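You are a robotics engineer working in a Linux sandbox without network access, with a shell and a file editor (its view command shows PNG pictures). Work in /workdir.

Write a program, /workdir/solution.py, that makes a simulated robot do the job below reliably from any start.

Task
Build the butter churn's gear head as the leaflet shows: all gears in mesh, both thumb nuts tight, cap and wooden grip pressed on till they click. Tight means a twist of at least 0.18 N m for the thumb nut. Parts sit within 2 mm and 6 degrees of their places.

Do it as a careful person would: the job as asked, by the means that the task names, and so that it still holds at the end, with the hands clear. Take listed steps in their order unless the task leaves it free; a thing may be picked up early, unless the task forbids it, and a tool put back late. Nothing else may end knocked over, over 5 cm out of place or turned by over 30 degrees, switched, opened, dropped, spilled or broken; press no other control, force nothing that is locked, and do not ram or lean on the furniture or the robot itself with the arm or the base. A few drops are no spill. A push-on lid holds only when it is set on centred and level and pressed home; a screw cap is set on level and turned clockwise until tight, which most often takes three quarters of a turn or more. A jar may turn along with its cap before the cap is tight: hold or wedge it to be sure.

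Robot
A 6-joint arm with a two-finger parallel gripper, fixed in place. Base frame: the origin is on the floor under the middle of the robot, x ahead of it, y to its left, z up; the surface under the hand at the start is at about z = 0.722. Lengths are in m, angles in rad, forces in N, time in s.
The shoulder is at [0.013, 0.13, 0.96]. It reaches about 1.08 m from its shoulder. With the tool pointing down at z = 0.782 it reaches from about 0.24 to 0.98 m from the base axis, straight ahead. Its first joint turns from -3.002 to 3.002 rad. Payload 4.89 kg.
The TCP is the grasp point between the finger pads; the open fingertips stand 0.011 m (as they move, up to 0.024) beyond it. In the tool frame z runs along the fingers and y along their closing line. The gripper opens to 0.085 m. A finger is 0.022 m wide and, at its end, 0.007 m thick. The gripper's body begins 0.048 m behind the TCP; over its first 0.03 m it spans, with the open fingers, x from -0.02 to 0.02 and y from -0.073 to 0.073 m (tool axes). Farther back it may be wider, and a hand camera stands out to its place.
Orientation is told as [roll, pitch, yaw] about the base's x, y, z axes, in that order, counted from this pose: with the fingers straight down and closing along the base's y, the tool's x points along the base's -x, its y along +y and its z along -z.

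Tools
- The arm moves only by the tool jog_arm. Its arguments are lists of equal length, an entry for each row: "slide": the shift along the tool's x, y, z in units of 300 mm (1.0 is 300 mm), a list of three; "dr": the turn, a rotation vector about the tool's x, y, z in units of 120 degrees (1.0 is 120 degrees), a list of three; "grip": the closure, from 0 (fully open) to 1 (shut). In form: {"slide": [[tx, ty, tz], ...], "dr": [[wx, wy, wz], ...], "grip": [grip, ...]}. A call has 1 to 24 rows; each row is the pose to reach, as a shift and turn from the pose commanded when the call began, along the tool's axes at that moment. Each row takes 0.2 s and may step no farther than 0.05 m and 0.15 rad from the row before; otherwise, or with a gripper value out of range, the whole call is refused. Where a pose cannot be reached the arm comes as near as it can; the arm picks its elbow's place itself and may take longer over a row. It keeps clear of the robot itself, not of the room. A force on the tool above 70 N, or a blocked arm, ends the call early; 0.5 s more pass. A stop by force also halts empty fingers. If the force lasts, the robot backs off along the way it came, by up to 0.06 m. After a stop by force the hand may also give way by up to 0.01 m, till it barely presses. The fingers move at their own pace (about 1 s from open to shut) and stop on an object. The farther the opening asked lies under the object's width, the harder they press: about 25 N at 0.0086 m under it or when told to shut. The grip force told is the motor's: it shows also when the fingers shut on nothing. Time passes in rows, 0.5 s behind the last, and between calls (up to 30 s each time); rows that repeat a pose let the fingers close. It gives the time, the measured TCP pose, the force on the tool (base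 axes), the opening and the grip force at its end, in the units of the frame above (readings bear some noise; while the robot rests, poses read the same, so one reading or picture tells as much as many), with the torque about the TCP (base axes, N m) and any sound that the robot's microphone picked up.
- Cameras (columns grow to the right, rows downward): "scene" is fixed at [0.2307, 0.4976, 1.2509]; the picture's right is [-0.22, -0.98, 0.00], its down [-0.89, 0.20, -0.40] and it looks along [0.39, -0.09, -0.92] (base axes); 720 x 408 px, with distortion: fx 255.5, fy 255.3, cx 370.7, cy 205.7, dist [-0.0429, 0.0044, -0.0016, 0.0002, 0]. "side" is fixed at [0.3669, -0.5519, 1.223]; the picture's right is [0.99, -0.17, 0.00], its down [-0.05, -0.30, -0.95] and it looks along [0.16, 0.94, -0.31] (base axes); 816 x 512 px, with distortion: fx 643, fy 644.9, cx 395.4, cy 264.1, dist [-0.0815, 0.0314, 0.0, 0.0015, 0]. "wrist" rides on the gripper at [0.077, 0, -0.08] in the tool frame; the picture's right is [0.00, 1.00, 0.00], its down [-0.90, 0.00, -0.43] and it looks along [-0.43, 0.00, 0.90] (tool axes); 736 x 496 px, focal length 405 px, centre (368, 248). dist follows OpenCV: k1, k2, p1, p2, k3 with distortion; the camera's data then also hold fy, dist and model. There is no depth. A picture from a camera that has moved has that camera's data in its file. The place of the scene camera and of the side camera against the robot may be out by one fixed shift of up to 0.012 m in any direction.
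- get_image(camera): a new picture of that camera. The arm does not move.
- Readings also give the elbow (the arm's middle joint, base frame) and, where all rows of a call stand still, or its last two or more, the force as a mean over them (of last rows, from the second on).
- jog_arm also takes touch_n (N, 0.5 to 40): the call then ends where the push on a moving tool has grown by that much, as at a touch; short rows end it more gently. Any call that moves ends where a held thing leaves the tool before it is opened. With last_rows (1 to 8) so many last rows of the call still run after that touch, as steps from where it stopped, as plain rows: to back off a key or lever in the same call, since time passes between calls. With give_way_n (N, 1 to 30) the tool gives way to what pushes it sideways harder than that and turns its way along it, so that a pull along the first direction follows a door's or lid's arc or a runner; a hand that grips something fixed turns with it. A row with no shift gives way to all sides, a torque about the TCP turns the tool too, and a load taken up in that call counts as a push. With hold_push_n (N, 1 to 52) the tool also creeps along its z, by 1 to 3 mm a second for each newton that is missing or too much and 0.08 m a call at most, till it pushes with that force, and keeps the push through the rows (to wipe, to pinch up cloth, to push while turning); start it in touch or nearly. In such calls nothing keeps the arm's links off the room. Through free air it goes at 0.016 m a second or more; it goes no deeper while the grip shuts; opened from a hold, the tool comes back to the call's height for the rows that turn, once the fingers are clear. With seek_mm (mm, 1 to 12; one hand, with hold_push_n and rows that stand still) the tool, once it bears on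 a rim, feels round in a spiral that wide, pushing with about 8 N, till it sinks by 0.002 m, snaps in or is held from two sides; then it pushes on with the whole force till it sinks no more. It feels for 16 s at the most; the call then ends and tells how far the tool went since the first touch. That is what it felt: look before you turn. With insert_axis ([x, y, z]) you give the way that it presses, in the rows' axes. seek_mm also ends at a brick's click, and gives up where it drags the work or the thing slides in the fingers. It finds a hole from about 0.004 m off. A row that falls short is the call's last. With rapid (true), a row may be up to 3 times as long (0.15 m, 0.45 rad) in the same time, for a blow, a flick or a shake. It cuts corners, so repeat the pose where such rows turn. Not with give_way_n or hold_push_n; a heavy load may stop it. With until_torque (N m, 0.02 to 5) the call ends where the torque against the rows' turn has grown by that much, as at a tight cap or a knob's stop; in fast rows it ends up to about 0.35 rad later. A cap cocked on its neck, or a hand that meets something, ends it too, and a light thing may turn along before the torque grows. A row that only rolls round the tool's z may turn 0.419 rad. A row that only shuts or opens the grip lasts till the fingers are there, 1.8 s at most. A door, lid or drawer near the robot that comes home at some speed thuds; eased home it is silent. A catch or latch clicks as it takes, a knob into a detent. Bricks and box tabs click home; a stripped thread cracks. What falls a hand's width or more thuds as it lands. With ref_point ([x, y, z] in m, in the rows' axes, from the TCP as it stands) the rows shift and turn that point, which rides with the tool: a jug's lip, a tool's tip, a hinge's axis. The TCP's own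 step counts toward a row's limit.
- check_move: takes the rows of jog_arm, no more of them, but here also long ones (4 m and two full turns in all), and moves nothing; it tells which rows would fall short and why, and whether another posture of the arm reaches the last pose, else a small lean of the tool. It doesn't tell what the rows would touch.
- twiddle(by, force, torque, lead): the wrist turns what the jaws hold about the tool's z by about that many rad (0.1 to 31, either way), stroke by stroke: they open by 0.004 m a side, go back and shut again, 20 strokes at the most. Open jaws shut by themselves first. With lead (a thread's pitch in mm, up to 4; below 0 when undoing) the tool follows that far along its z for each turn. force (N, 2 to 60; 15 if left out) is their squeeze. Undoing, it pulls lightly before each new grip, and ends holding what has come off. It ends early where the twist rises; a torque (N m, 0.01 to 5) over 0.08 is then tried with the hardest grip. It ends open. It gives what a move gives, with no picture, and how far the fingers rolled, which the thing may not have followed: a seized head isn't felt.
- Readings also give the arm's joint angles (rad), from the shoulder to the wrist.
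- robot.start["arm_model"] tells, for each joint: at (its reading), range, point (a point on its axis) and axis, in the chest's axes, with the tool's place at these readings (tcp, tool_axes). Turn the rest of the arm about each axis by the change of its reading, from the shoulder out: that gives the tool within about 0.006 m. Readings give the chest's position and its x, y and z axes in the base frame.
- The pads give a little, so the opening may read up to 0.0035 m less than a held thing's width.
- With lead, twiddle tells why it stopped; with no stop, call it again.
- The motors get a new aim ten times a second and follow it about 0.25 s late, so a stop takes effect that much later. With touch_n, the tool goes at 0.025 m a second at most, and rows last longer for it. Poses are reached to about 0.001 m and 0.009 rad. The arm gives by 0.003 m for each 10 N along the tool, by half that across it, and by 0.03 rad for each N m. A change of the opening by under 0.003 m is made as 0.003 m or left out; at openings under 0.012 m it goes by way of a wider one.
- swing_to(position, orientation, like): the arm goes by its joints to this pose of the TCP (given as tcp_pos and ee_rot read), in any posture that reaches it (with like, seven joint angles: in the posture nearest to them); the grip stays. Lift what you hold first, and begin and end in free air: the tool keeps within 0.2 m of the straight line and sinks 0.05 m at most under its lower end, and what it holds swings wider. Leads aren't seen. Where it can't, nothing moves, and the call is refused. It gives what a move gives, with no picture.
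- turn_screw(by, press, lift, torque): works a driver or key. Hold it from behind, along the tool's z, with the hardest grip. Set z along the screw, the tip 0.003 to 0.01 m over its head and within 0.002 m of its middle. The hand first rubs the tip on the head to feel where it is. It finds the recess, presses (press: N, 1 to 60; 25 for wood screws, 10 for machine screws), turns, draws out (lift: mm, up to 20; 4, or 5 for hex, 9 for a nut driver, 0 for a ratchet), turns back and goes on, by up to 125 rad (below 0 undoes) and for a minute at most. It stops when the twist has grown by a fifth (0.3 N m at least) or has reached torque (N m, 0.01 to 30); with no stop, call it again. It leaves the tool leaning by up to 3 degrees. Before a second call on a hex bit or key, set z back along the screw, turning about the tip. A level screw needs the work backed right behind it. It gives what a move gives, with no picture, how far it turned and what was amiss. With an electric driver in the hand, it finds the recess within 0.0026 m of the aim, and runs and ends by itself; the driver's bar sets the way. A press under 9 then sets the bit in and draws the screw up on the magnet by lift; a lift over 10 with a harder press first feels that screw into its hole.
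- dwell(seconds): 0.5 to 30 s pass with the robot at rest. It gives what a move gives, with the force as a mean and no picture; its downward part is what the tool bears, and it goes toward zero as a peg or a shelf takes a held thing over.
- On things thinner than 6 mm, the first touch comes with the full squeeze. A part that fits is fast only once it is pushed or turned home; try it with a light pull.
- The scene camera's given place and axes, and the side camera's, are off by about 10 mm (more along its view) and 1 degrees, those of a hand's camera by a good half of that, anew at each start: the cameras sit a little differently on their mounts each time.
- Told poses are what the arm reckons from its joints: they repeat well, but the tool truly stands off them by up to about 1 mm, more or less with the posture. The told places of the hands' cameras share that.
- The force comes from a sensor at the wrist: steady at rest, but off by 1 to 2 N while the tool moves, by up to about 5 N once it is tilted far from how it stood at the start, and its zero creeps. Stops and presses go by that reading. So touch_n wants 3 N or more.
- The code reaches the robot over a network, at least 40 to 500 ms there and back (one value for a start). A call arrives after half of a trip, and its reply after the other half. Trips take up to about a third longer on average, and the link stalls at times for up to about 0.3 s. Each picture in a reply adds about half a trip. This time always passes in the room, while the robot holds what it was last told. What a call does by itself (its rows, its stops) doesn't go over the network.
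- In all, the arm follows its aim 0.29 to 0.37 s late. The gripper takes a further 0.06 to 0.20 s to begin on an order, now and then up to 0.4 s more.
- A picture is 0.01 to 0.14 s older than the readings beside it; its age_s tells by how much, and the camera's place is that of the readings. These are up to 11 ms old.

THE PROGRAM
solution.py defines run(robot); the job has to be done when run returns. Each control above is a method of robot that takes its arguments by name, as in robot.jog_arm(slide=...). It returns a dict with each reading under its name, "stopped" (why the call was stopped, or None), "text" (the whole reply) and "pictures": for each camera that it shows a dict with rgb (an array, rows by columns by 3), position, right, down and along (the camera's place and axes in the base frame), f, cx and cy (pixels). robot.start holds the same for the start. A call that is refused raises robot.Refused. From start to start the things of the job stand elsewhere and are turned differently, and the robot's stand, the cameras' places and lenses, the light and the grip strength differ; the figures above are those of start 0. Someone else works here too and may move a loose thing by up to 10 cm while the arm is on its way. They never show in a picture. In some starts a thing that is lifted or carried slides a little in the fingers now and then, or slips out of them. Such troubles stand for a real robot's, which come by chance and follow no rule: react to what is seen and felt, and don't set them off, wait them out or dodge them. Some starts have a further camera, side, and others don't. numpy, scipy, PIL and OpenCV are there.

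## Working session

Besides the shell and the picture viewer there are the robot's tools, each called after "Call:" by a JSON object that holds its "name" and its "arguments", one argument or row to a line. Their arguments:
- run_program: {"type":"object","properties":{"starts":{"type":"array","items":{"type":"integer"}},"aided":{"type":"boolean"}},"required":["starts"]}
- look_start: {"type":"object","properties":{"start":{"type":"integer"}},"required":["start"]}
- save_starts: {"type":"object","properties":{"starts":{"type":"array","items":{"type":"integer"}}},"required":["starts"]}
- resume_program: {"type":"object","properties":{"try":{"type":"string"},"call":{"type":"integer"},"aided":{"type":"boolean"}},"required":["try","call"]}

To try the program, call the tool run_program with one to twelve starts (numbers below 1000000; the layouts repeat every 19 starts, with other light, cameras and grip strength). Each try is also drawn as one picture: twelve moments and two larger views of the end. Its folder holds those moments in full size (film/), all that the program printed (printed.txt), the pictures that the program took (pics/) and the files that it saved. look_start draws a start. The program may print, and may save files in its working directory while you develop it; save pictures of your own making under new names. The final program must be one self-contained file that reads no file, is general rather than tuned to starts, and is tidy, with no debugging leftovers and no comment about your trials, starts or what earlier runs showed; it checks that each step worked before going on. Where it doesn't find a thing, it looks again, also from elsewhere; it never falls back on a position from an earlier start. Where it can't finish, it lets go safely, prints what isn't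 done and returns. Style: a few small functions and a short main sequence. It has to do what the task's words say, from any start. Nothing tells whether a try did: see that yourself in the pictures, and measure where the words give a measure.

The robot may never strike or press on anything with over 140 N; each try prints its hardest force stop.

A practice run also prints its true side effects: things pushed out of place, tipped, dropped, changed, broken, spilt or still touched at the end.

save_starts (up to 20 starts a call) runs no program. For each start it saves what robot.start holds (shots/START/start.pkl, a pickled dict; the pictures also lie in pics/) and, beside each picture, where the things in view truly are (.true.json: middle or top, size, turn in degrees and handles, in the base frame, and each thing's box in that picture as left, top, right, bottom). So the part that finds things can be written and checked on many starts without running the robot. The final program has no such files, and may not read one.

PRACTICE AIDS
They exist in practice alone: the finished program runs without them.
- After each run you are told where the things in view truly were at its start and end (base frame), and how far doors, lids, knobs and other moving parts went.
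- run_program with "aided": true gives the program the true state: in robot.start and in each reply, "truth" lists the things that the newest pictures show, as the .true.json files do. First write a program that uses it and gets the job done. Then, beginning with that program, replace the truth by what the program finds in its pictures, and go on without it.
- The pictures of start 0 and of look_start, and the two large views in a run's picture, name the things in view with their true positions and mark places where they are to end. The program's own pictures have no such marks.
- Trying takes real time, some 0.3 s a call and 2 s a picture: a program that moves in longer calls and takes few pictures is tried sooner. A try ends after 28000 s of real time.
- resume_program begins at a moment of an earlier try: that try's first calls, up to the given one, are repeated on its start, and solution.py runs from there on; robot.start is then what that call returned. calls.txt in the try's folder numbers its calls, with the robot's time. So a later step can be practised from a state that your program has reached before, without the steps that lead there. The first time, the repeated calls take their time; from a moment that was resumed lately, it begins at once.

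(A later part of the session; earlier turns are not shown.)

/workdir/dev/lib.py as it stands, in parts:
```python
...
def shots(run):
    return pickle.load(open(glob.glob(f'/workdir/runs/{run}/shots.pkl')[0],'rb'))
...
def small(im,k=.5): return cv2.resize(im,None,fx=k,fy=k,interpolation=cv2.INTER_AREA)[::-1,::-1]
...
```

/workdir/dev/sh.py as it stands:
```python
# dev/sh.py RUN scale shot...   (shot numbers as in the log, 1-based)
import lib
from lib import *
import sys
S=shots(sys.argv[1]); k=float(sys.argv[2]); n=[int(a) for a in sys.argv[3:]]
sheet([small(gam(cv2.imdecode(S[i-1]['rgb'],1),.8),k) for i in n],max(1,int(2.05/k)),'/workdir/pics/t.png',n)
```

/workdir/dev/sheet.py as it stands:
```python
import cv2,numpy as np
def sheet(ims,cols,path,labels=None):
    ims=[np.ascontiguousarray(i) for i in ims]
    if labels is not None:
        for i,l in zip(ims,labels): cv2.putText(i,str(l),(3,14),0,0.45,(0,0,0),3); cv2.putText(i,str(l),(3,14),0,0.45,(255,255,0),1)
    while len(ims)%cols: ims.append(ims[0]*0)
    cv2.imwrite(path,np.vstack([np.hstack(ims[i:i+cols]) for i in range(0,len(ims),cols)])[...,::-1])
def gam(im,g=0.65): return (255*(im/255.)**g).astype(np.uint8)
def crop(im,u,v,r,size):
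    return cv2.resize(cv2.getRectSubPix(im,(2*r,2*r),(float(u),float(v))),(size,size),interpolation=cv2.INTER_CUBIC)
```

```bash
cd /workdir; dev/lg 023_start88 '===== crank' 1 62 | grep -vE "^ ?[0-9.]+ (case|hold|plan|reached|took)"; echo;  dev/lg 023_start89 '===== wooden' 1 20
```

```text
1268.0 ===== crank -52.9 call 418 shot 116 cpu 337
1279.5 located crank [466.7 814.5 748.2] tilt 0.1 yaw 147 ERR [-0.3 0.5 -0.8] truetilt 0 yaw 148 s 0.55 shot 118
1316.0 STOP call 437 row 14: touch p [614.5 412.1 844.3] F [2. -0.2 -1. ] w 16.1
1319.5 STOP call 439 row 5: touch p [612.9 413.7 844.6] F [1.4 -0.5 -0.9] w 16.1
1323.2 STOP call 441 row 6: touch p [613.6 413.3 844.2] F [1.2 -0.1 -0.7] w 16.1
1326.6 STOP call 443 row 5: touch p [613.6 410.2 844.1] F [0.9 0.4 -0.6] w 16.1
1330.0 STOP call 445 row 5: touch p [615.5 408.2 843.9] F [1.3 -0.1 -0.5] w 16.1
1333.6 STOP call 447 row 5: touch p [612.6 414.1 843.7] F [1.1 -0.3 -0.8] w 16.1
1335.2 let go F [1.6 0.2 -3. ] p [612.8 412.4 844.9]
1349.0 inspect NONE s 0.08 shot 123
1349.0 remedy fit call 455
1397.8 survey shot 135
1397.8 scan missing ['crank'] -> []
1438.3 located crank [651.9 338. 748.3] tilt 0.1 yaw 31 ERR [-0.1 0. -0.7] truetilt 0 yaw 31 s 0.61 shot 137
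1478.6 let go F [1.4 -0.1 -1.9] p [599.5 432.1 831.7]
1493.7 inspect [-0.16 -0.33 0.93 1.09 5.41 -1.81] crank [602. 433.4 820.3] tilt 4.2 yaw 52 ERR [0. 0.4 -0.7] truetilt 4 yaw 53 s 0.59 shot 142
1493.7 ===== wooden grip 29.1 call 506 shot 142 cpu 422
1533.8 located wooden grip [684. 653.2 743.3] tilt 86.2 yaw -55 ERR [0. 0.2 -0.7] truetilt 86 yaw -155 s 0.74 shot 144
1582.5 let go F [4.2 -1.4 -0.6] p [617.6 460.3 862.5]
1634.8 inspect [0.37 -1.01 -0.26 -0.11 1.09 0. ] wooden grip [629.2 469. 838.4] tilt 4.4 yaw 53 ERR [0.2 -0. 0.4] truetilt 5 yaw -111 s 0.72 shot 149
1634.8 remedy press call 533
1654.9 STOP call 536 row 14: touch p [631.4 471.8 885.9] F [1.8 0.5 0.3] w 0.0
1662.7 STOP call 539 HEARD snap p [634.2 474. 878.3] F [9.3 10.6 26.8] w 0.0
1677.4 inspect [0. 0. 0. 0. 0. 0.] wooden grip [628.2 469. 837.1] tilt 5.0 yaw 52 ERR [-0.8 0. 0.1] truetilt 6 yaw -111 s 0.72 shot 151
1677.4 ===== crank -52.9 call 545 shot 151 cpu 475
1704.9 inspect [-0.18 0.3 2.07 1.02 6.58 -1.81] crank [601. 433.4 820.9] tilt 5.4 yaw 52 ERR [0. 0.4 -0.1] truetilt 6 yaw 52 s 0.63 shot 153
1704.9 remedy true_up call 550
1704.9 TRUE_UP
1749.2 let go F [1.7 -0.3 -1.9] p [599.1 432.9 826.2]
1763.4 inspect NONE s 0.11 shot 156
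1763.4 remedy fit call 565
1824.2 survey shot 168
1824.2 scan missing ['crank'] -> ['crank']

1377.0 ===== wooden grip 29.1 call 480 shot 134 cpu 349
1395.0 located wooden grip [409.8 479.5 744.7] tilt 88.9 yaw -36 ERR [-0.2 -0.5 0.7] truetilt 86 yaw -142 s 0.45 shot 136
1395.0 plan [55, 31] tip [2.82 -0. 36.37]
1416.0 reached [-0.13 -0.04 -0.02 0.11 -0. -0. ] wooden grip [409.7 479.5 744.8] tilt 88.9 yaw -36 ERR [-0.3 -0.5 0.8] truetilt 86 yaw -142
1420.0 took w 26.7 F [-0.8 3. -2.6]
1425.3 hold [0.14 -0.08 0.13 0.23 0.1 -0. ] s 0.22/0.21 wooden grip [584. 364.1 908.3] tilt 5.5 yaw -74 ERR [-1. -0.9 0.3] truetilt 10 yaw 132 shot 138
1425.3 case [-0.39 0.42 0.01 0.01 -0. 0.01] s 0.58 ERR [1. 0.6 0.4] truetilt 0 yaw -135
1429.5 hold [-0.03 -0.12 0.02 0.04 -0.06 -0. ] s 0.24/0.26 wooden grip [585.7 366.9 872.6] tilt 5.2 yaw -74 ERR [-1.3 -0.1 0.6] truetilt 10 yaw 132 shot 139
1429.5 case [0.24 -0.07 -0.25 -0.01 0.05 0. ] s 0.58 ERR [0.7 0.4 0.2] truetilt 0 yaw -135
1436.4 STOP call 499 row 9: touch p [582.2 376.9 890.1] F [1.6 -0.9 1.3] w 26.5
1445.8 STOP call 500 row 4: it sank and bears again, or is held from two sides p [582.8 372.9 872.9] F [2.8 0.2 0.4] w 26.5
1447.8 let go F [-2.5 -6. 0.2] p [582.3 376.9 871.5]
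1463.1 case [-0.2 -0.02 0.08 0.01 -0.09 -0.05] s 0.47 ERR [0.9 0.6 0.3] truetilt 0 yaw -135
1463.1 inspect [0.39 -0.45 -0.17 0.48 1.08 0. ] wooden grip [587. 366.3 837.8] tilt 10.0 yaw -132 ERR [-0. 0.3 0.8] truetilt 10 yaw 130 s 0.74 shot 141
1463.1 remedy press call 508
1498.2 STOP call 511 row 16: touch p [582.2 360.4 881.6] F [-0.6 -1.6 2.3] w 0.0
1500.7 STOP call 512 HEARD snap p [582.2 360.4 880.1] F [-3. -4.2 11.7] w 0.0
1514.0 case [-0.09 0.06 0.05 -0.04 -0.13 -0.02] s 0.52 ERR [1.1 -0.3 0.3] truetilt 0 yaw -135
1514.0 inspect NONE s 0.22 shot 143
1514.0 remedy fit call 518
```

```bash
cd /workdir; for s in 80 81 85 91 93; do echo "## $s"; grep -E "TROUBLE|NONE s 0\.[2-9]|left the tool|SLID" runs/023_start$s/log.txt | head -8 | cut -c1-130; done; for s in 85 93; do dev/lg 023_start$s '===== crank' 1 22 | grep -E "hold|let go|inspect" | tail -3; done; dev/lg 023_start94 '===== thumb' 2 75 | grep -vE "^ ?[0-9.]+ (case|remedy)"
```

```text
## 80
 624.9 inspect NONE s 0.80 shot 102
 711.0 inspect NONE s 0.79 shot 121
 796.8 inspect NONE s 0.79 shot 140
 881.9 inspect NONE s 0.78 shot 159
 966.9 inspect NONE s 0.77 shot 178
## 81
 615.4 inspect NONE s 0.68 shot 64
 648.2    STOP call 232 stopped in row 9: the held thing left the tool; the commanded pose is now the measured one HEARD thud p [6
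 648.2 TROUBLE in thread_on the arm stopped on its way (stopped in row 9: the held thing left the tool; the commanded pose is now 
 771.6    STOP call 288 stopped in row 3: the held thing left the tool; the commanded pose is now the measured one  p [736.6 340.4
 771.6 TROUBLE in thread_on the arm stopped on its way (stopped in row 3: the held thing left the tool; the commanded pose is now 
 897.8    STOP call 342 stopped in row 6: the held thing left the tool; the commanded pose is now the measured one  p [586.9 159.9
 897.8 TROUBLE in take the arm stopped on its way (stopped in row 6: the held thing left the tool; the commanded pose is now the m
## 85
 263.9 TROUBLE in take the fingers missed the pinion call 116 shot 39
## 91
 625.3  hold SLID [ 1.35  0.63 -2.06  0.15  1.05 -0.01] s 0.38/0.46 collar [543.6 271.9 797.5] tilt 1.1 yaw -62 ERR [ 1.6 -1.1 -1.
## 93
 531.6    STOP call 231 stopped in row 8: the held thing left the tool; the commanded pose is now the measured one HEARD thud p [7
 531.6 TROUBLE in thread_on the arm stopped on its way (stopped in row 8: the held thing left the tool; the commanded pose is now 
 600.1 TROUBLE in reach_for the pillar is not where it was call 254 shot 85
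 666.3    STOP call 283 stopped in row 6: the held thing left the tool; the commanded pose is now the measured one HEARD thud p [8
 666.3 TROUBLE in thread_on the arm stopped on its way (stopped in row 6: the held thing left the tool; the commanded pose is now 
 939.3  hold SLID [-0.02 -0.01 -4.5  -0.34  0.33  0.04] s 0.70/0.87 bridge [671.1 538.5 873.4] tilt 0.2 yaw 140 ERR [ 0.1 -0.5 -0.
1381.6 hold [0.07 0.1 -0.03 0.07 -0.05 -0.13] s 0.54/0.55 crank [598.9 451.4 856.7] tilt 0.4 yaw -40 ERR [-0.1 -0.6 -1.3] truetilt 1 yaw -40 shot 129
1392.1 let go F [-1.3 -0.7 -1. ] p [597.5 452.1 835.4]
1406.5 inspect NONE s 0.07 shot 131
1590.2 inspect [0.02 -0.05 2.79 0.5 6.56 6.83] crank [678.8 526.8 823.6] tilt 6.3 yaw 147 ERR [0.8 -0.2 -0.4] truetilt 6 yaw 147 s 0.60 shot 161
1624.4 let go F [-0.5 0.2 0. ] p [682.5 528.8 828.8]
1639.4 inspect [-0.07 -1.05 6.49 -2.64 10.46 5.46] crank [679.6 528.6 824.7] tilt 10.5 yaw 146 ERR [0.6 -0.4 -0.3] truetilt 11 yaw 146 s 0.58 shot 164
```

```bash
cd /workdir; dev/lg 023_start94 '===== thumb' 1 400 | grep -vE "^ ?[0-9.]+ (case|remedy)" | awk '/===== thumb/{n++} n>=1' | sed -n '1,200p' | grep -vE "REFIND|inspect NONE|reached" | sed -n '1,58p' | cut -c1-150
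```

```text
 843.5 ===== thumb nut -104.9 call 410 shot 136 cpu 153
 853.9 located thumb nut [636.8 169.5 734.8] tilt 90.0 yaw 175 ERR [-0.2 0.5 -0.2] truetilt 90 yaw 129 s 0.64 shot 138
 853.9 plan [44, 46] tip [3.59 0. 6.02]
 871.9 took w 26.9 F [-0.8 -0.1 -0.7]
 873.7 STOP call 424 row 5: the held thing left the tool HEARD thud p [610.6 211.2 869.5] F [-0.6 0. 0. ] w 0.0
 873.7 TROUBLE in thread_on the arm stopped on its way (row 5: the held thing left the tool) call 424 shot 139
 912.1 scan missing ['thumb nut'] -> []
 921.6 located thumb nut [684.1 219.2 732.8] tilt 0.7 yaw -0 ERR [0.1 0.2 -5.2] truetilt 180 yaw 73 s 0.75 shot 147
 921.6 plan [1, 0] tip [-0. 0. 6.5]
 939.0 took w 26.9 F [-0.4 -0.2 -0.7]
 942.4 hold [0.32 0.23 -0.15 -0.11 0.44 -0. ] s 0.54/0.56 thumb nut [534.1 507.1 854.2] tilt 0.6 yaw -59 ERR [0.1 0.1 -5.8] truetilt 179 yaw 15 shot 1
 944.9 hold [-0.06 0.01 -0.06 0.13 0.14 0. ] s 0.56/0.56 thumb nut [533.4 507. 818.7] tilt 0.2 yaw -59 ERR [0.4 -0. -5.3] truetilt 179 yaw 15 shot 150
 949.3 let go F [-0.2 0.1 -0.5] p [532.7 508.3 827.6]
 963.6 inspect [0.71 -0.92 -2.2 -0.22 0.01 -0. ] thumb nut [533.7 505.9 794.8] tilt 0.4 yaw -44 ERR [-0.3 -1.1 -2.2] truetilt 180 yaw 19 s 0.41 shot 1
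 963.6 plan [0, 0] tip [0. -0. 4.5]
1222.7 STOP call 476 the grip shut on nothing p [531.6 508.2 823.2] F [-0.3 -0.4 -0.9] w 19.9
1247.2 STOP call 477 the grip shut on nothing p [533.6 508.2 823.3] F [-0.2 -0.4 -0.3] w 13.2
1345.3 let go F [-0.3 -0.2 -1.1] p [533.9 506.9 823.1]
1389.3 scan missing ['thumb nut'] -> ['thumb nut']
1389.3 located thumb nut [869.4 83.9 737.8] tilt 0.0 yaw -0 ERR [0.4 -0.1 -0.2] truetilt 0 yaw -27 s 0.82 shot 157
1389.3 plan [0, 0] tip [-0. -0. 2.5]
1415.0 took w 26.3 F [-0.2 -0.3 -1.4]
1419.5 hold [0.12 0.06 -0.27 -0.09 0.2 -0. ] s 0.75/0.76 thumb nut [533.3 507.7 853.8] tilt 0.4 yaw -44 ERR [0.3 -0.3 -0.2] truetilt 1 yaw -71 shot 15
1423.7 hold [-0.21 -0.04 0.12 0.02 0.02 -0. ] s 0.72/0.74 thumb nut [533.3 507.8 818. ] tilt 0.3 yaw -44 ERR [0.3 -0.2 -0. ] truetilt 1 yaw -71 shot 1
1429.8 STOP call 505 row 6: touch p [533.5 507.5 830.3] F [-0.4 -0.6 -0.3] w 26.3
1449.1 STOP call 507 row 4: touch p [537.1 505.4 827.8] F [-0.8 0. 0.5] w 26.0
1468.4 STOP call 509 row 4: touch p [537.2 504.3 827.4] F [-1.2 1. 2.2] w 25.5
1487.6 STOP call 511 row 5: touch p [537.1 504.4 827.3] F [-0.9 -0.5 0. ] w 25.5
1506.9 STOP call 513 row 4: touch p [537.9 505.2 827.1] F [-1.8 0.6 2.3] w 25.5
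1526.3 STOP call 515 row 4: touch p [537.4 505.1 826.9] F [-1.4 1.1 3.1] w 25.5
1543.7 TROUBLE in thread_on the thumb nut does not find its pin call 516 shot 160
1554.7 SET_DOWN
1593.8 let go F [-1.4 -0.8 0.1] p [359.5 520. 755. ]
1603.2 TROUBLE in inspect the arm stopped on its way (out of reach) call 527 shot 162
1650.3 scan missing ['thumb nut'] -> ['thumb nut']
1650.3 located thumb nut [359.6 520.3 737.9] tilt 0.0 yaw 0 ERR [-0.4 0.3 -0.1] truetilt 0 yaw 24 s 0.82 shot 168
1650.3 plan [0, 0] tip [-0. -0. 2.5]
1709.2 took w 26.9 F [-0.3 -0.5 -1.3]
1713.4 hold [-0.01 0.1 -0.38 -0.14 0.21 -0. ] s 0.73/0.72 thumb nut [534.3 507.5 853.9] tilt 0.2 yaw -89 ERR [0.3 -0.5 -0.1] truetilt 0 yaw -65 shot 1
1716.7 hold [-0.12 -0.05 0.06 0.04 0.07 -0. ] s 0.68/0.71 thumb nut [533.2 507.2 818.3] tilt 0.2 yaw -89 ERR [0.2 0.2 -0.7] truetilt 0 yaw -65 shot 17
1722.6 STOP call 556 row 7: touch p [532.3 508.7 831.2] F [-0.6 -0.9 -0.4] w 26.9
1742.3 STOP call 558 row 6: touch p [532.6 508.6 828.7] F [-0.9 -0.3 -1.1] w 26.9
1761.7 STOP call 560 row 4: touch p [533.2 507.3 826.3] F [-0.9 -0.4 -0.4] w 26.3
1780.8 let go F [0.8 -4.3 7.4] p [532.9 508.2 824.5]
1796.2 TROUBLE in inspect the arm stopped on its way (out of reach) call 568 shot 172
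1842.5 inspect [-0.93 0.21 13.67 0.32 0.34 -0. ] thumb nut [533.2 508.3 810.4] tilt 0.3 yaw -44 ERR [0.2 0.3 -0.6] truetilt 0 yaw -78 s 0.79 shot 176
1842.5 plan [0, 0] tip [-0. 0. 0.5]
1861.2 took w 25.5 F [-0.8 -0.4 -1.1]
1864.8 hold [-0.03 0.25 -0.13 -0.08 -0.1 0. ] s 0.75/0.76 thumb nut [533.5 507.5 854.3] tilt 0.7 yaw -118 ERR [0.5 -0.5 -0.7] truetilt 1 yaw -152 shot
1868.8 hold [-0.03 -0.09 0.11 0.02 0.02 0. ] s 0.69/0.71 thumb nut [532.4 506.6 818.6] tilt 0.2 yaw -118 ERR [0.4 -0.4 -0.4] truetilt 1 yaw -152 shot 
1873.4 STOP call 592 row 6: touch p [532.2 506.7 829. ] F [-1.2 -0.7 0. ] w 25.5
1893.0 STOP call 594 row 4: touch p [531.8 506.2 828.7] F [-0.2 -0.3 -0.3] w 25.5
1912.4 STOP call 596 row 4: touch p [530.5 505. 828.4] F [-0.3 -0.2 -0.2] w 25.5
1931.9 STOP call 598 row 4: touch p [530.1 504.2 828.7] F [-0.5 1.2 1.1] w 25.5
1951.0 STOP call 600 row 3: touch p [530. 503.9 828.5] F [-0.8 -0.3 0.3] w 25.5
1970.2 STOP call 602 row 4: touch p [530.2 503.8 828.2] F [-1.1 -0.4 -0.4] w 25.5
1987.9 TROUBLE in thread_on the thumb nut does not find its pin call 603 shot 179
1998.8 SET_DOWN
```

```bash
cd /workdir; dev/lg 023_start85 '===== crank' 1 14;  dev/lg 023_start93 '===== crank' 1 40 | grep -vE "^ ?[0-9.]+ (case|plan|took)"; ./py dev/sh.py 023_start88 0.68 152 153 154 155 156 >/dev/null
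```

```text
1331.8 ===== crank -52.9 call 442 shot 124 cpu 302
1346.5 located crank [365.3 757.2 748. ] tilt 0.0 yaw -172 ERR [1.3 -0.8 -1. ] truetilt 0 yaw -172 s 0.57 shot 126
1346.5 plan [0, 0] tip [38.85 0. 2.25]
1363.3 reached [0.08 -0.19 -0. 0.11 0.16 -0.35] crank [365.1 757.6 747.9] tilt 0.2 yaw -172 ERR [1.1 -0.4 -1.1] truetilt 0 yaw -172
1367.6 took w 16.1 F [-0.8 -0.8 -1.6]
1376.7 hold [0.25 0. -0.1 0.05 -0.25 -0.07] s 0.57/0.57 crank [599.8 450.6 892.3] tilt 0.4 yaw -40 ERR [0.8 -0.4 -0.7] truetilt 1 yaw -40 shot 128
1376.7 case [-0.41 0.11 0.14 -0.03 0.02 -0.18] s 0.62 ERR [-0.2 -0.4 -0.7] truetilt 0 yaw -45
1381.6 hold [0.07 0.1 -0.03 0.07 -0.05 -0.13] s 0.54/0.55 crank [598.9 451.4 856.7] tilt 0.4 yaw -40 ERR [-0.1 -0.6 -1.3] truetilt 1 yaw -40 shot 129
1381.6 case [-0.19 -0.16 0.34 -0.04 0.07 -0.02] s 0.53 ERR [-0.4 -0.4 -0.3] truetilt 0 yaw -45
1392.1 let go F [-1.3 -0.7 -1. ] p [597.5 452.1 835.4]
1406.5 case [-0.27 -0.08 -0.27 0.03 -0.07 0.26] s 0.49 ERR [0.3 -1.2 -0.6] truetilt 0 yaw -45
1406.5 inspect NONE s 0.07 shot 131
1406.5 remedy fit call 469
1461.5 survey shot 143
1531.8 ===== crank -52.9 call 515 shot 154 cpu 418
1543.5 located crank [418.3 801.9 748.5] tilt 0.1 yaw -138 ERR [0.3 -0.1 -0.5] truetilt 0 yaw -138 s 0.63 shot 156
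1554.9 reached [0.26 0.04 -0.02 -0.11 -0.01 0.04] crank [418.2 801.6 748.5] tilt 0.1 yaw -138 ERR [0.2 -0.4 -0.5] truetilt 0 yaw -138
1562.8 hold [0.12 -0.03 -0.16 0.04 -0.11 0.06] s 0.73/0.73 crank [680.8 525.3 892.2] tilt 0.6 yaw 147 ERR [-0.2 0.3 -0.8] truetilt 0 yaw 147 shot 158
1568.0 hold [-0.07 0.05 -0.03 -0.12 0.03 -0.07] s 0.70/0.70 crank [680.2 525.9 857.5] tilt 0.5 yaw 147 ERR [0.2 -0.1 -0.5] truetilt 0 yaw 147 shot 159
1575.0 let go F [0. 0.9 -1.4] p [679.8 526.1 833.8]
1590.2 inspect [0.02 -0.05 2.79 0.5 6.56 6.83] crank [678.8 526.8 823.6] tilt 6.3 yaw 147 ERR [0.8 -0.2 -0.4] truetilt 6 yaw 147 s 0.60 shot 161
1590.2 remedy true_up call 541
1590.2 TRUE_UP
1617.7 reached [0.09 0.34 -0.21 -0.21 0.1 -0. ] crank [678.5 526.5 823.3] tilt 6.4 yaw 147 ERR [0.5 -0.5 -0.7] truetilt 6 yaw 147
1624.4 let go F [-0.5 0.2 0. ] p [682.5 528.8 828.8]
1639.4 inspect [-0.07 -1.05 6.49 -2.64 10.46 5.46] crank [679.6 528.6 824.7] tilt 10.5 yaw 146 ERR [0.6 -0.4 -0.3] truetilt 11 yaw 146 s 0.58 shot 164
1639.4 remedy fit call 557
1672.8 reached [-0.01 0.08 -0.09 -0.06 0.04 -0.01] crank [679.6 528.6 824.6] tilt 10.5 yaw 146 ERR [0.6 -0.4 -0.4] truetilt 11 yaw 146
1679.7 hold [0. 0.12 0.04 0.25 0.01 -0.04] s 0.68/0.68 crank [709.8 543.5 893. ] tilt 0.7 yaw 96 ERR [-0.2 0.5 -0. ] truetilt 1 yaw 96 shot 166
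1683.0 hold [-0.09 -0.02 -0.05 0.05 0.05 0.02] s 0.65/0.65 crank [711. 544.2 856.5] tilt 0.7 yaw 96 ERR [-0. 0.2 -0.5] truetilt 0 yaw 96 shot 167
1690.5 STOP call 572 row 17: touch p [710.3 553.6 836.8] F [0.2 0. -1.6] w 16.1
1694.4 STOP call 574 row 7: touch p [705.6 553.5 834. ] F [0.2 0.3 -1. ] w 16.1
1698.0 let go F [-0.4 0.1 2.3] p [708.5 554.3 831.9]
1714.6 inspect NONE s 0.09 shot 169
1714.6 remedy fit call 583
1783.6 survey shot 181
1783.6 scan missing ['crank'] -> ['crank']
1856.1 survey shot 193
```

View /workdir/pics/t.png

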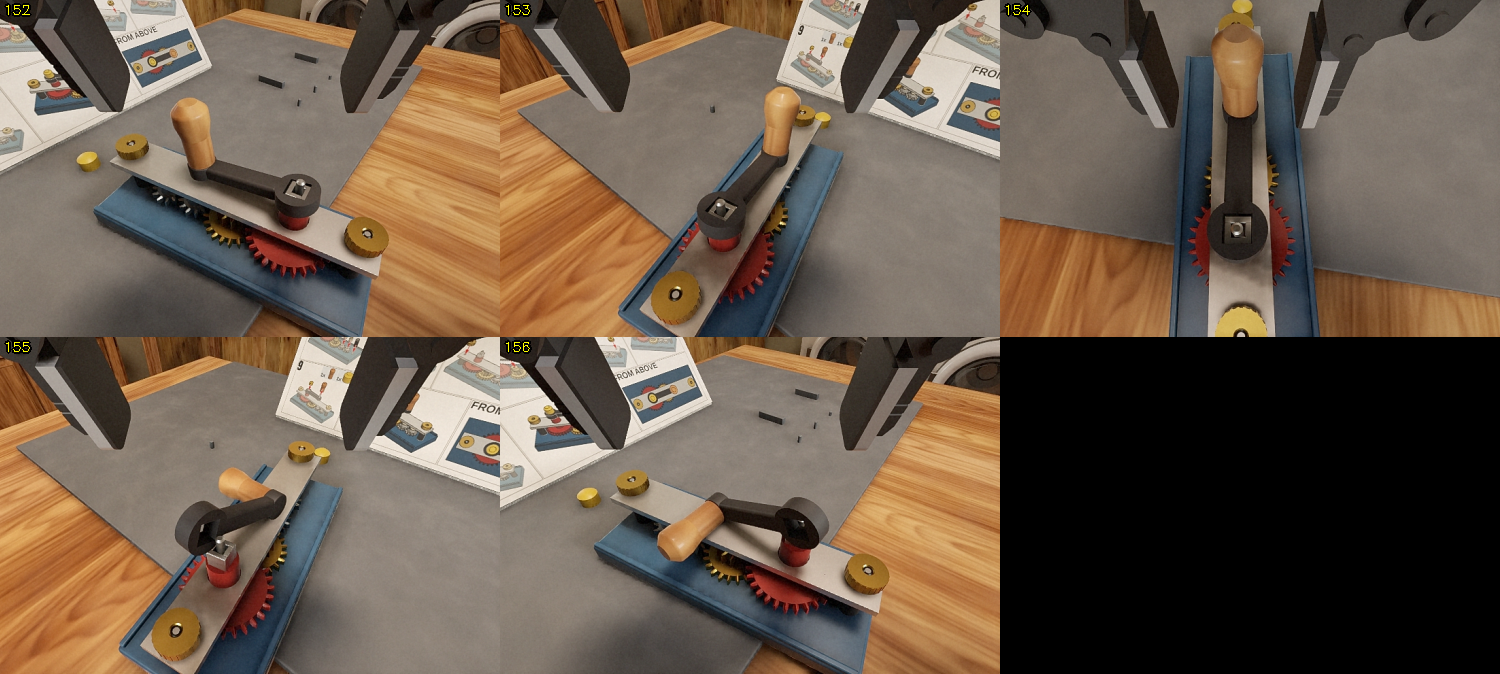

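```bash
cd /workdir; free -g | head -2; nproc; cat /sys/fs/cgroup/memory.max /sys/fs/cgroup/memory.peak /sys/fs/cgroup/memory.events 2>/dev/null | tr '\n' ' '; echo; for s in 79 80 81 85 86 88 89 90 91 92 93 94; do echo "$s $(grep '=====' runs/023_start$s/log.txt | awk '{printf "%s ",$NF}') | $(grep 'end real' runs/023_start$s/log.txt) $(stat -c %y runs/023_start$s/log.txt | cut -c12-19)"; done; grep -h "out of reach" runs/023_start*/log.txt | cut -c1-120; for s in 90 92; do dev/lg 023_start$s '===== crank' 1 80 | grep -E "inspect|let go|TRUE|HEARD"| cut -c1-120; done
```

```text
               total        used        free      shared  buff/cache   available
Mem:               3           0           3           0           0           3
2

79 7 62 64 69 78 90 101  | 2798.2 end real 6209 cpu 935 19:27:56
80 7 70 73 76 79 88 91  |  18:53:20
81 7 99 131 152 189 232 244 247 260 284 287  |  18:13:32
85 7 65 67 76 80 88 91 93 96 100 103 297 302  |  19:12:26
86 7 72 78 84 90 163 171 186 189 192 198 390 399  | 4483.8 end real 10486 cpu 2664 20:39:13
88 7 60 62 65 69 77 80 88 91 110 113 325 337 422 475  | 4408.9 end real 10220 cpu 2399 20:35:16
89 7 69 78 81 84 93 95 109 112 115 118 321 327 349  | 3956.5 end real 9123 cpu 1742 20:17:05
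90 7 64 66 69 83 91 94 96 109 113 116 315 336 352 367 423 439  | 1931.0 end real 6099 cpu 448 19:26:22
91 7 69 75 80 89 100 105 110 113 116 119  |  18:19:17
92 7 74 82 89 93 123 126 130 133 136 140 331 348 494 508 518 541  | 2260.5 end real 6529 cpu 551 19:33:29
93 7 79 94 138 141 150 207 209 213 221 224 411 418  |  19:11:49
94 10 66 71 77 85 99 120 143 147 150 153  | 2257.4 end real 8055 cpu 416 19:58:57
3522.2 TROUBLE in survey the arm stopped on its way (out of reach) call 1218 shot 487
3409.4 TROUBLE in survey the arm stopped on its way (out of reach) call 1147 shot 432
3011.4 TROUBLE in survey the arm stopped on its way (out of reach) call 1050 shot 395
1603.2 TROUBLE in inspect the arm stopped on its way (out of reach) call 527 shot 162
1796.2 TROUBLE in inspect the arm stopped on its way (out of reach) call 568 shot 172
2209.5 TROUBLE in refind_case the arm stopped on its way (out of reach) call 649 shot 188
1461.0 let go F [-0.9 0.1 -1.2] p [708. 471.4 834.1]
1475.1 inspect [-0.02 0.11 0.65 -0.07 4.89 -1.05] crank [708.4 470.1 822.7] tilt 4.9 yaw -44 ERR [0.4 0.1 -0.3] truetilt
1557.6 let go F [0.2 -0.1 -0.6] p [731.4 434.5 868.4]
1571.3 inspect [-0.08 -1.21 2.14 0.53 -0.24 -0. ] wooden grip [740.8 438.8 840.1] tilt 5.3 yaw -43 ERR [0.8 -0.2 0.1] tr
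1595.0 STOP call 559 HEARD snap p [747.6 433.8 881.6] F [8.4 -8.4 26.3] w 0.0
1610.1 inspect [0. 0. 0. 0. 0. 0.] wooden grip [740.8 438.9 839.5] tilt 5.6 yaw -43 ERR [-0.2 -0.1 0.5] truetilt 7 yaw 1
1645.6 inspect [-0.1 -0.41 2.43 0.18 5.9 -0.55] crank [708.2 469.9 823.5] tilt 5.9 yaw -43 ERR [0.2 -0.1 -0.5] truetilt 
1645.6 TRUE_UP
1696.8 let go F [-0.9 0.4 1.6] p [707.9 471.9 829.9]
1741.7 inspect [-0.12 0.55 0.7 -0.34 5.13 0.13] crank [709.2 471.1 822.5] tilt 5.1 yaw -43 ERR [0.2 0.1 -0.5] truetilt 6
1821.0 let go F [-0.4 -0.6 3.2] p [680. 497.6 850.2]
1835.7 inspect [0.04 0.17 1.45 0.31 -0.27 -0. ] axle cap [679.5 498.1 831.5] tilt 0.4 yaw -43 ERR [0.5 0.1 0.5] truetilt
1872.8 STOP call 620 HEARD snap p [679.6 498.7 862.2] F [-7.4 -3.9 28.1] w 0.0
1887.3 inspect [0.08 -0.04 0.27 0.1 -0.07 -0. ] axle cap [679.1 497.8 830.4] tilt 0.1 yaw -43 ERR [0.1 -0.2 0.4] truetil
1911.8 inspect [0.13 0.46 0.47 -0.84 4.4 -0.22] crank [709. 471. 823.] tilt 4.4 yaw -43 ERR [-0. -0. -0.] truetilt 5 yaw
1521.3 let go F [0.1 -0.1 -1.5] p [590. 581.1 848.7]
1536.2 inspect NONE s 0.13 shot 138
1726.8 let go F [-0.1 -0.3 -1.2] p [613.5 590. 835.7]
1742.4 inspect [0.37 0.66 -0.16 0.22 5.42 -5.46] crank [613. 585.6 823.9] tilt 5.5 yaw -50 ERR [-1. 0.6 -0.1] truetilt 6
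1742.4 TRUE_UP
1787.9 let go F [-0.1 -0.4 -1.6] p [614.1 588.6 830.3]
1804.0 inspect [0.72 0.26 0.04 1.4 5.74 -3.59] crank [613.6 585.9 824. ] tilt 5.9 yaw -49 ERR [-0.4 -0.1 1. ] truetilt 5
1804.0 TRUE_UP
1855.3 let go F [2.2 -1. -1.8] p [614.3 588.5 830.7]
1870.6 inspect [0.51 -0.67 -1.91 -0.76 4.79 -0.34] crank [614.8 587.4 822.6] tilt 5.0 yaw -45 ERR [-0.2 0.4 -0.4] trueti
1954.9 let go F [-1. 0.9 1.6] p [637. 553.9 865.4]
1969.8 inspect [0.66 -0.52 1.27 2.18 0.46 0. ] wooden grip [645.8 554.3 840.3] tilt 5.9 yaw -46 ERR [-1.2 0.3 0.3] truet
1997.1 STOP call 620 HEARD snap p [652. 549.1 881.5] F [7.2 -7.5 25.9] w 0.0
2012.5 inspect [0. 0. 0. 0. 0. 0.] wooden grip [645. 554.8 839.8] tilt 6.0 yaw -46 ERR [-2. 0.8 0.8] truetilt 7 yaw 151 
2028.7 inspect [-0.03 -1.61 0.64 -0.37 5.74 -1.05] crank [613.5 586.9 824.5] tilt 6.1 yaw -46 ERR [-1.5 -0.1 0.5] trueti
```

```bash
cd /workdir; cat > dev/t8.py <<'E'
import lib
from lib import *
ims=[]
for run,ns in (('023_start85',(130,131)),('023_start86',(134,135)),('023_start89',(142,143)),('023_start93',(168,169))):
    S=shots(run)
    for i in ns: ims.append(small(gam(cv2.imdecode(S[i-1]['rgb'],1),.8),.5))
    print(run,[(t['name'],t['centre'],t['yaw'],t['tilt']) for t in S[ns[1]-1]['truth'] if t['name'] in('gear case','crank','drive gear')])
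sheet(ims,4,'/workdir/pics/t.png',[85,85,86,86,89,89,93,93])
E
./py dev/t8.py
```

```text
Traceback (most recent call last):
  File "/workdir/dev/t8.py", line 6, in <module>
    for i in ns: ims.append(small(gam(cv2.imdecode(S[i-1]['rgb'],1),.8),.5))
                                                   ~^^^^^
IndexError: list index out of range
```

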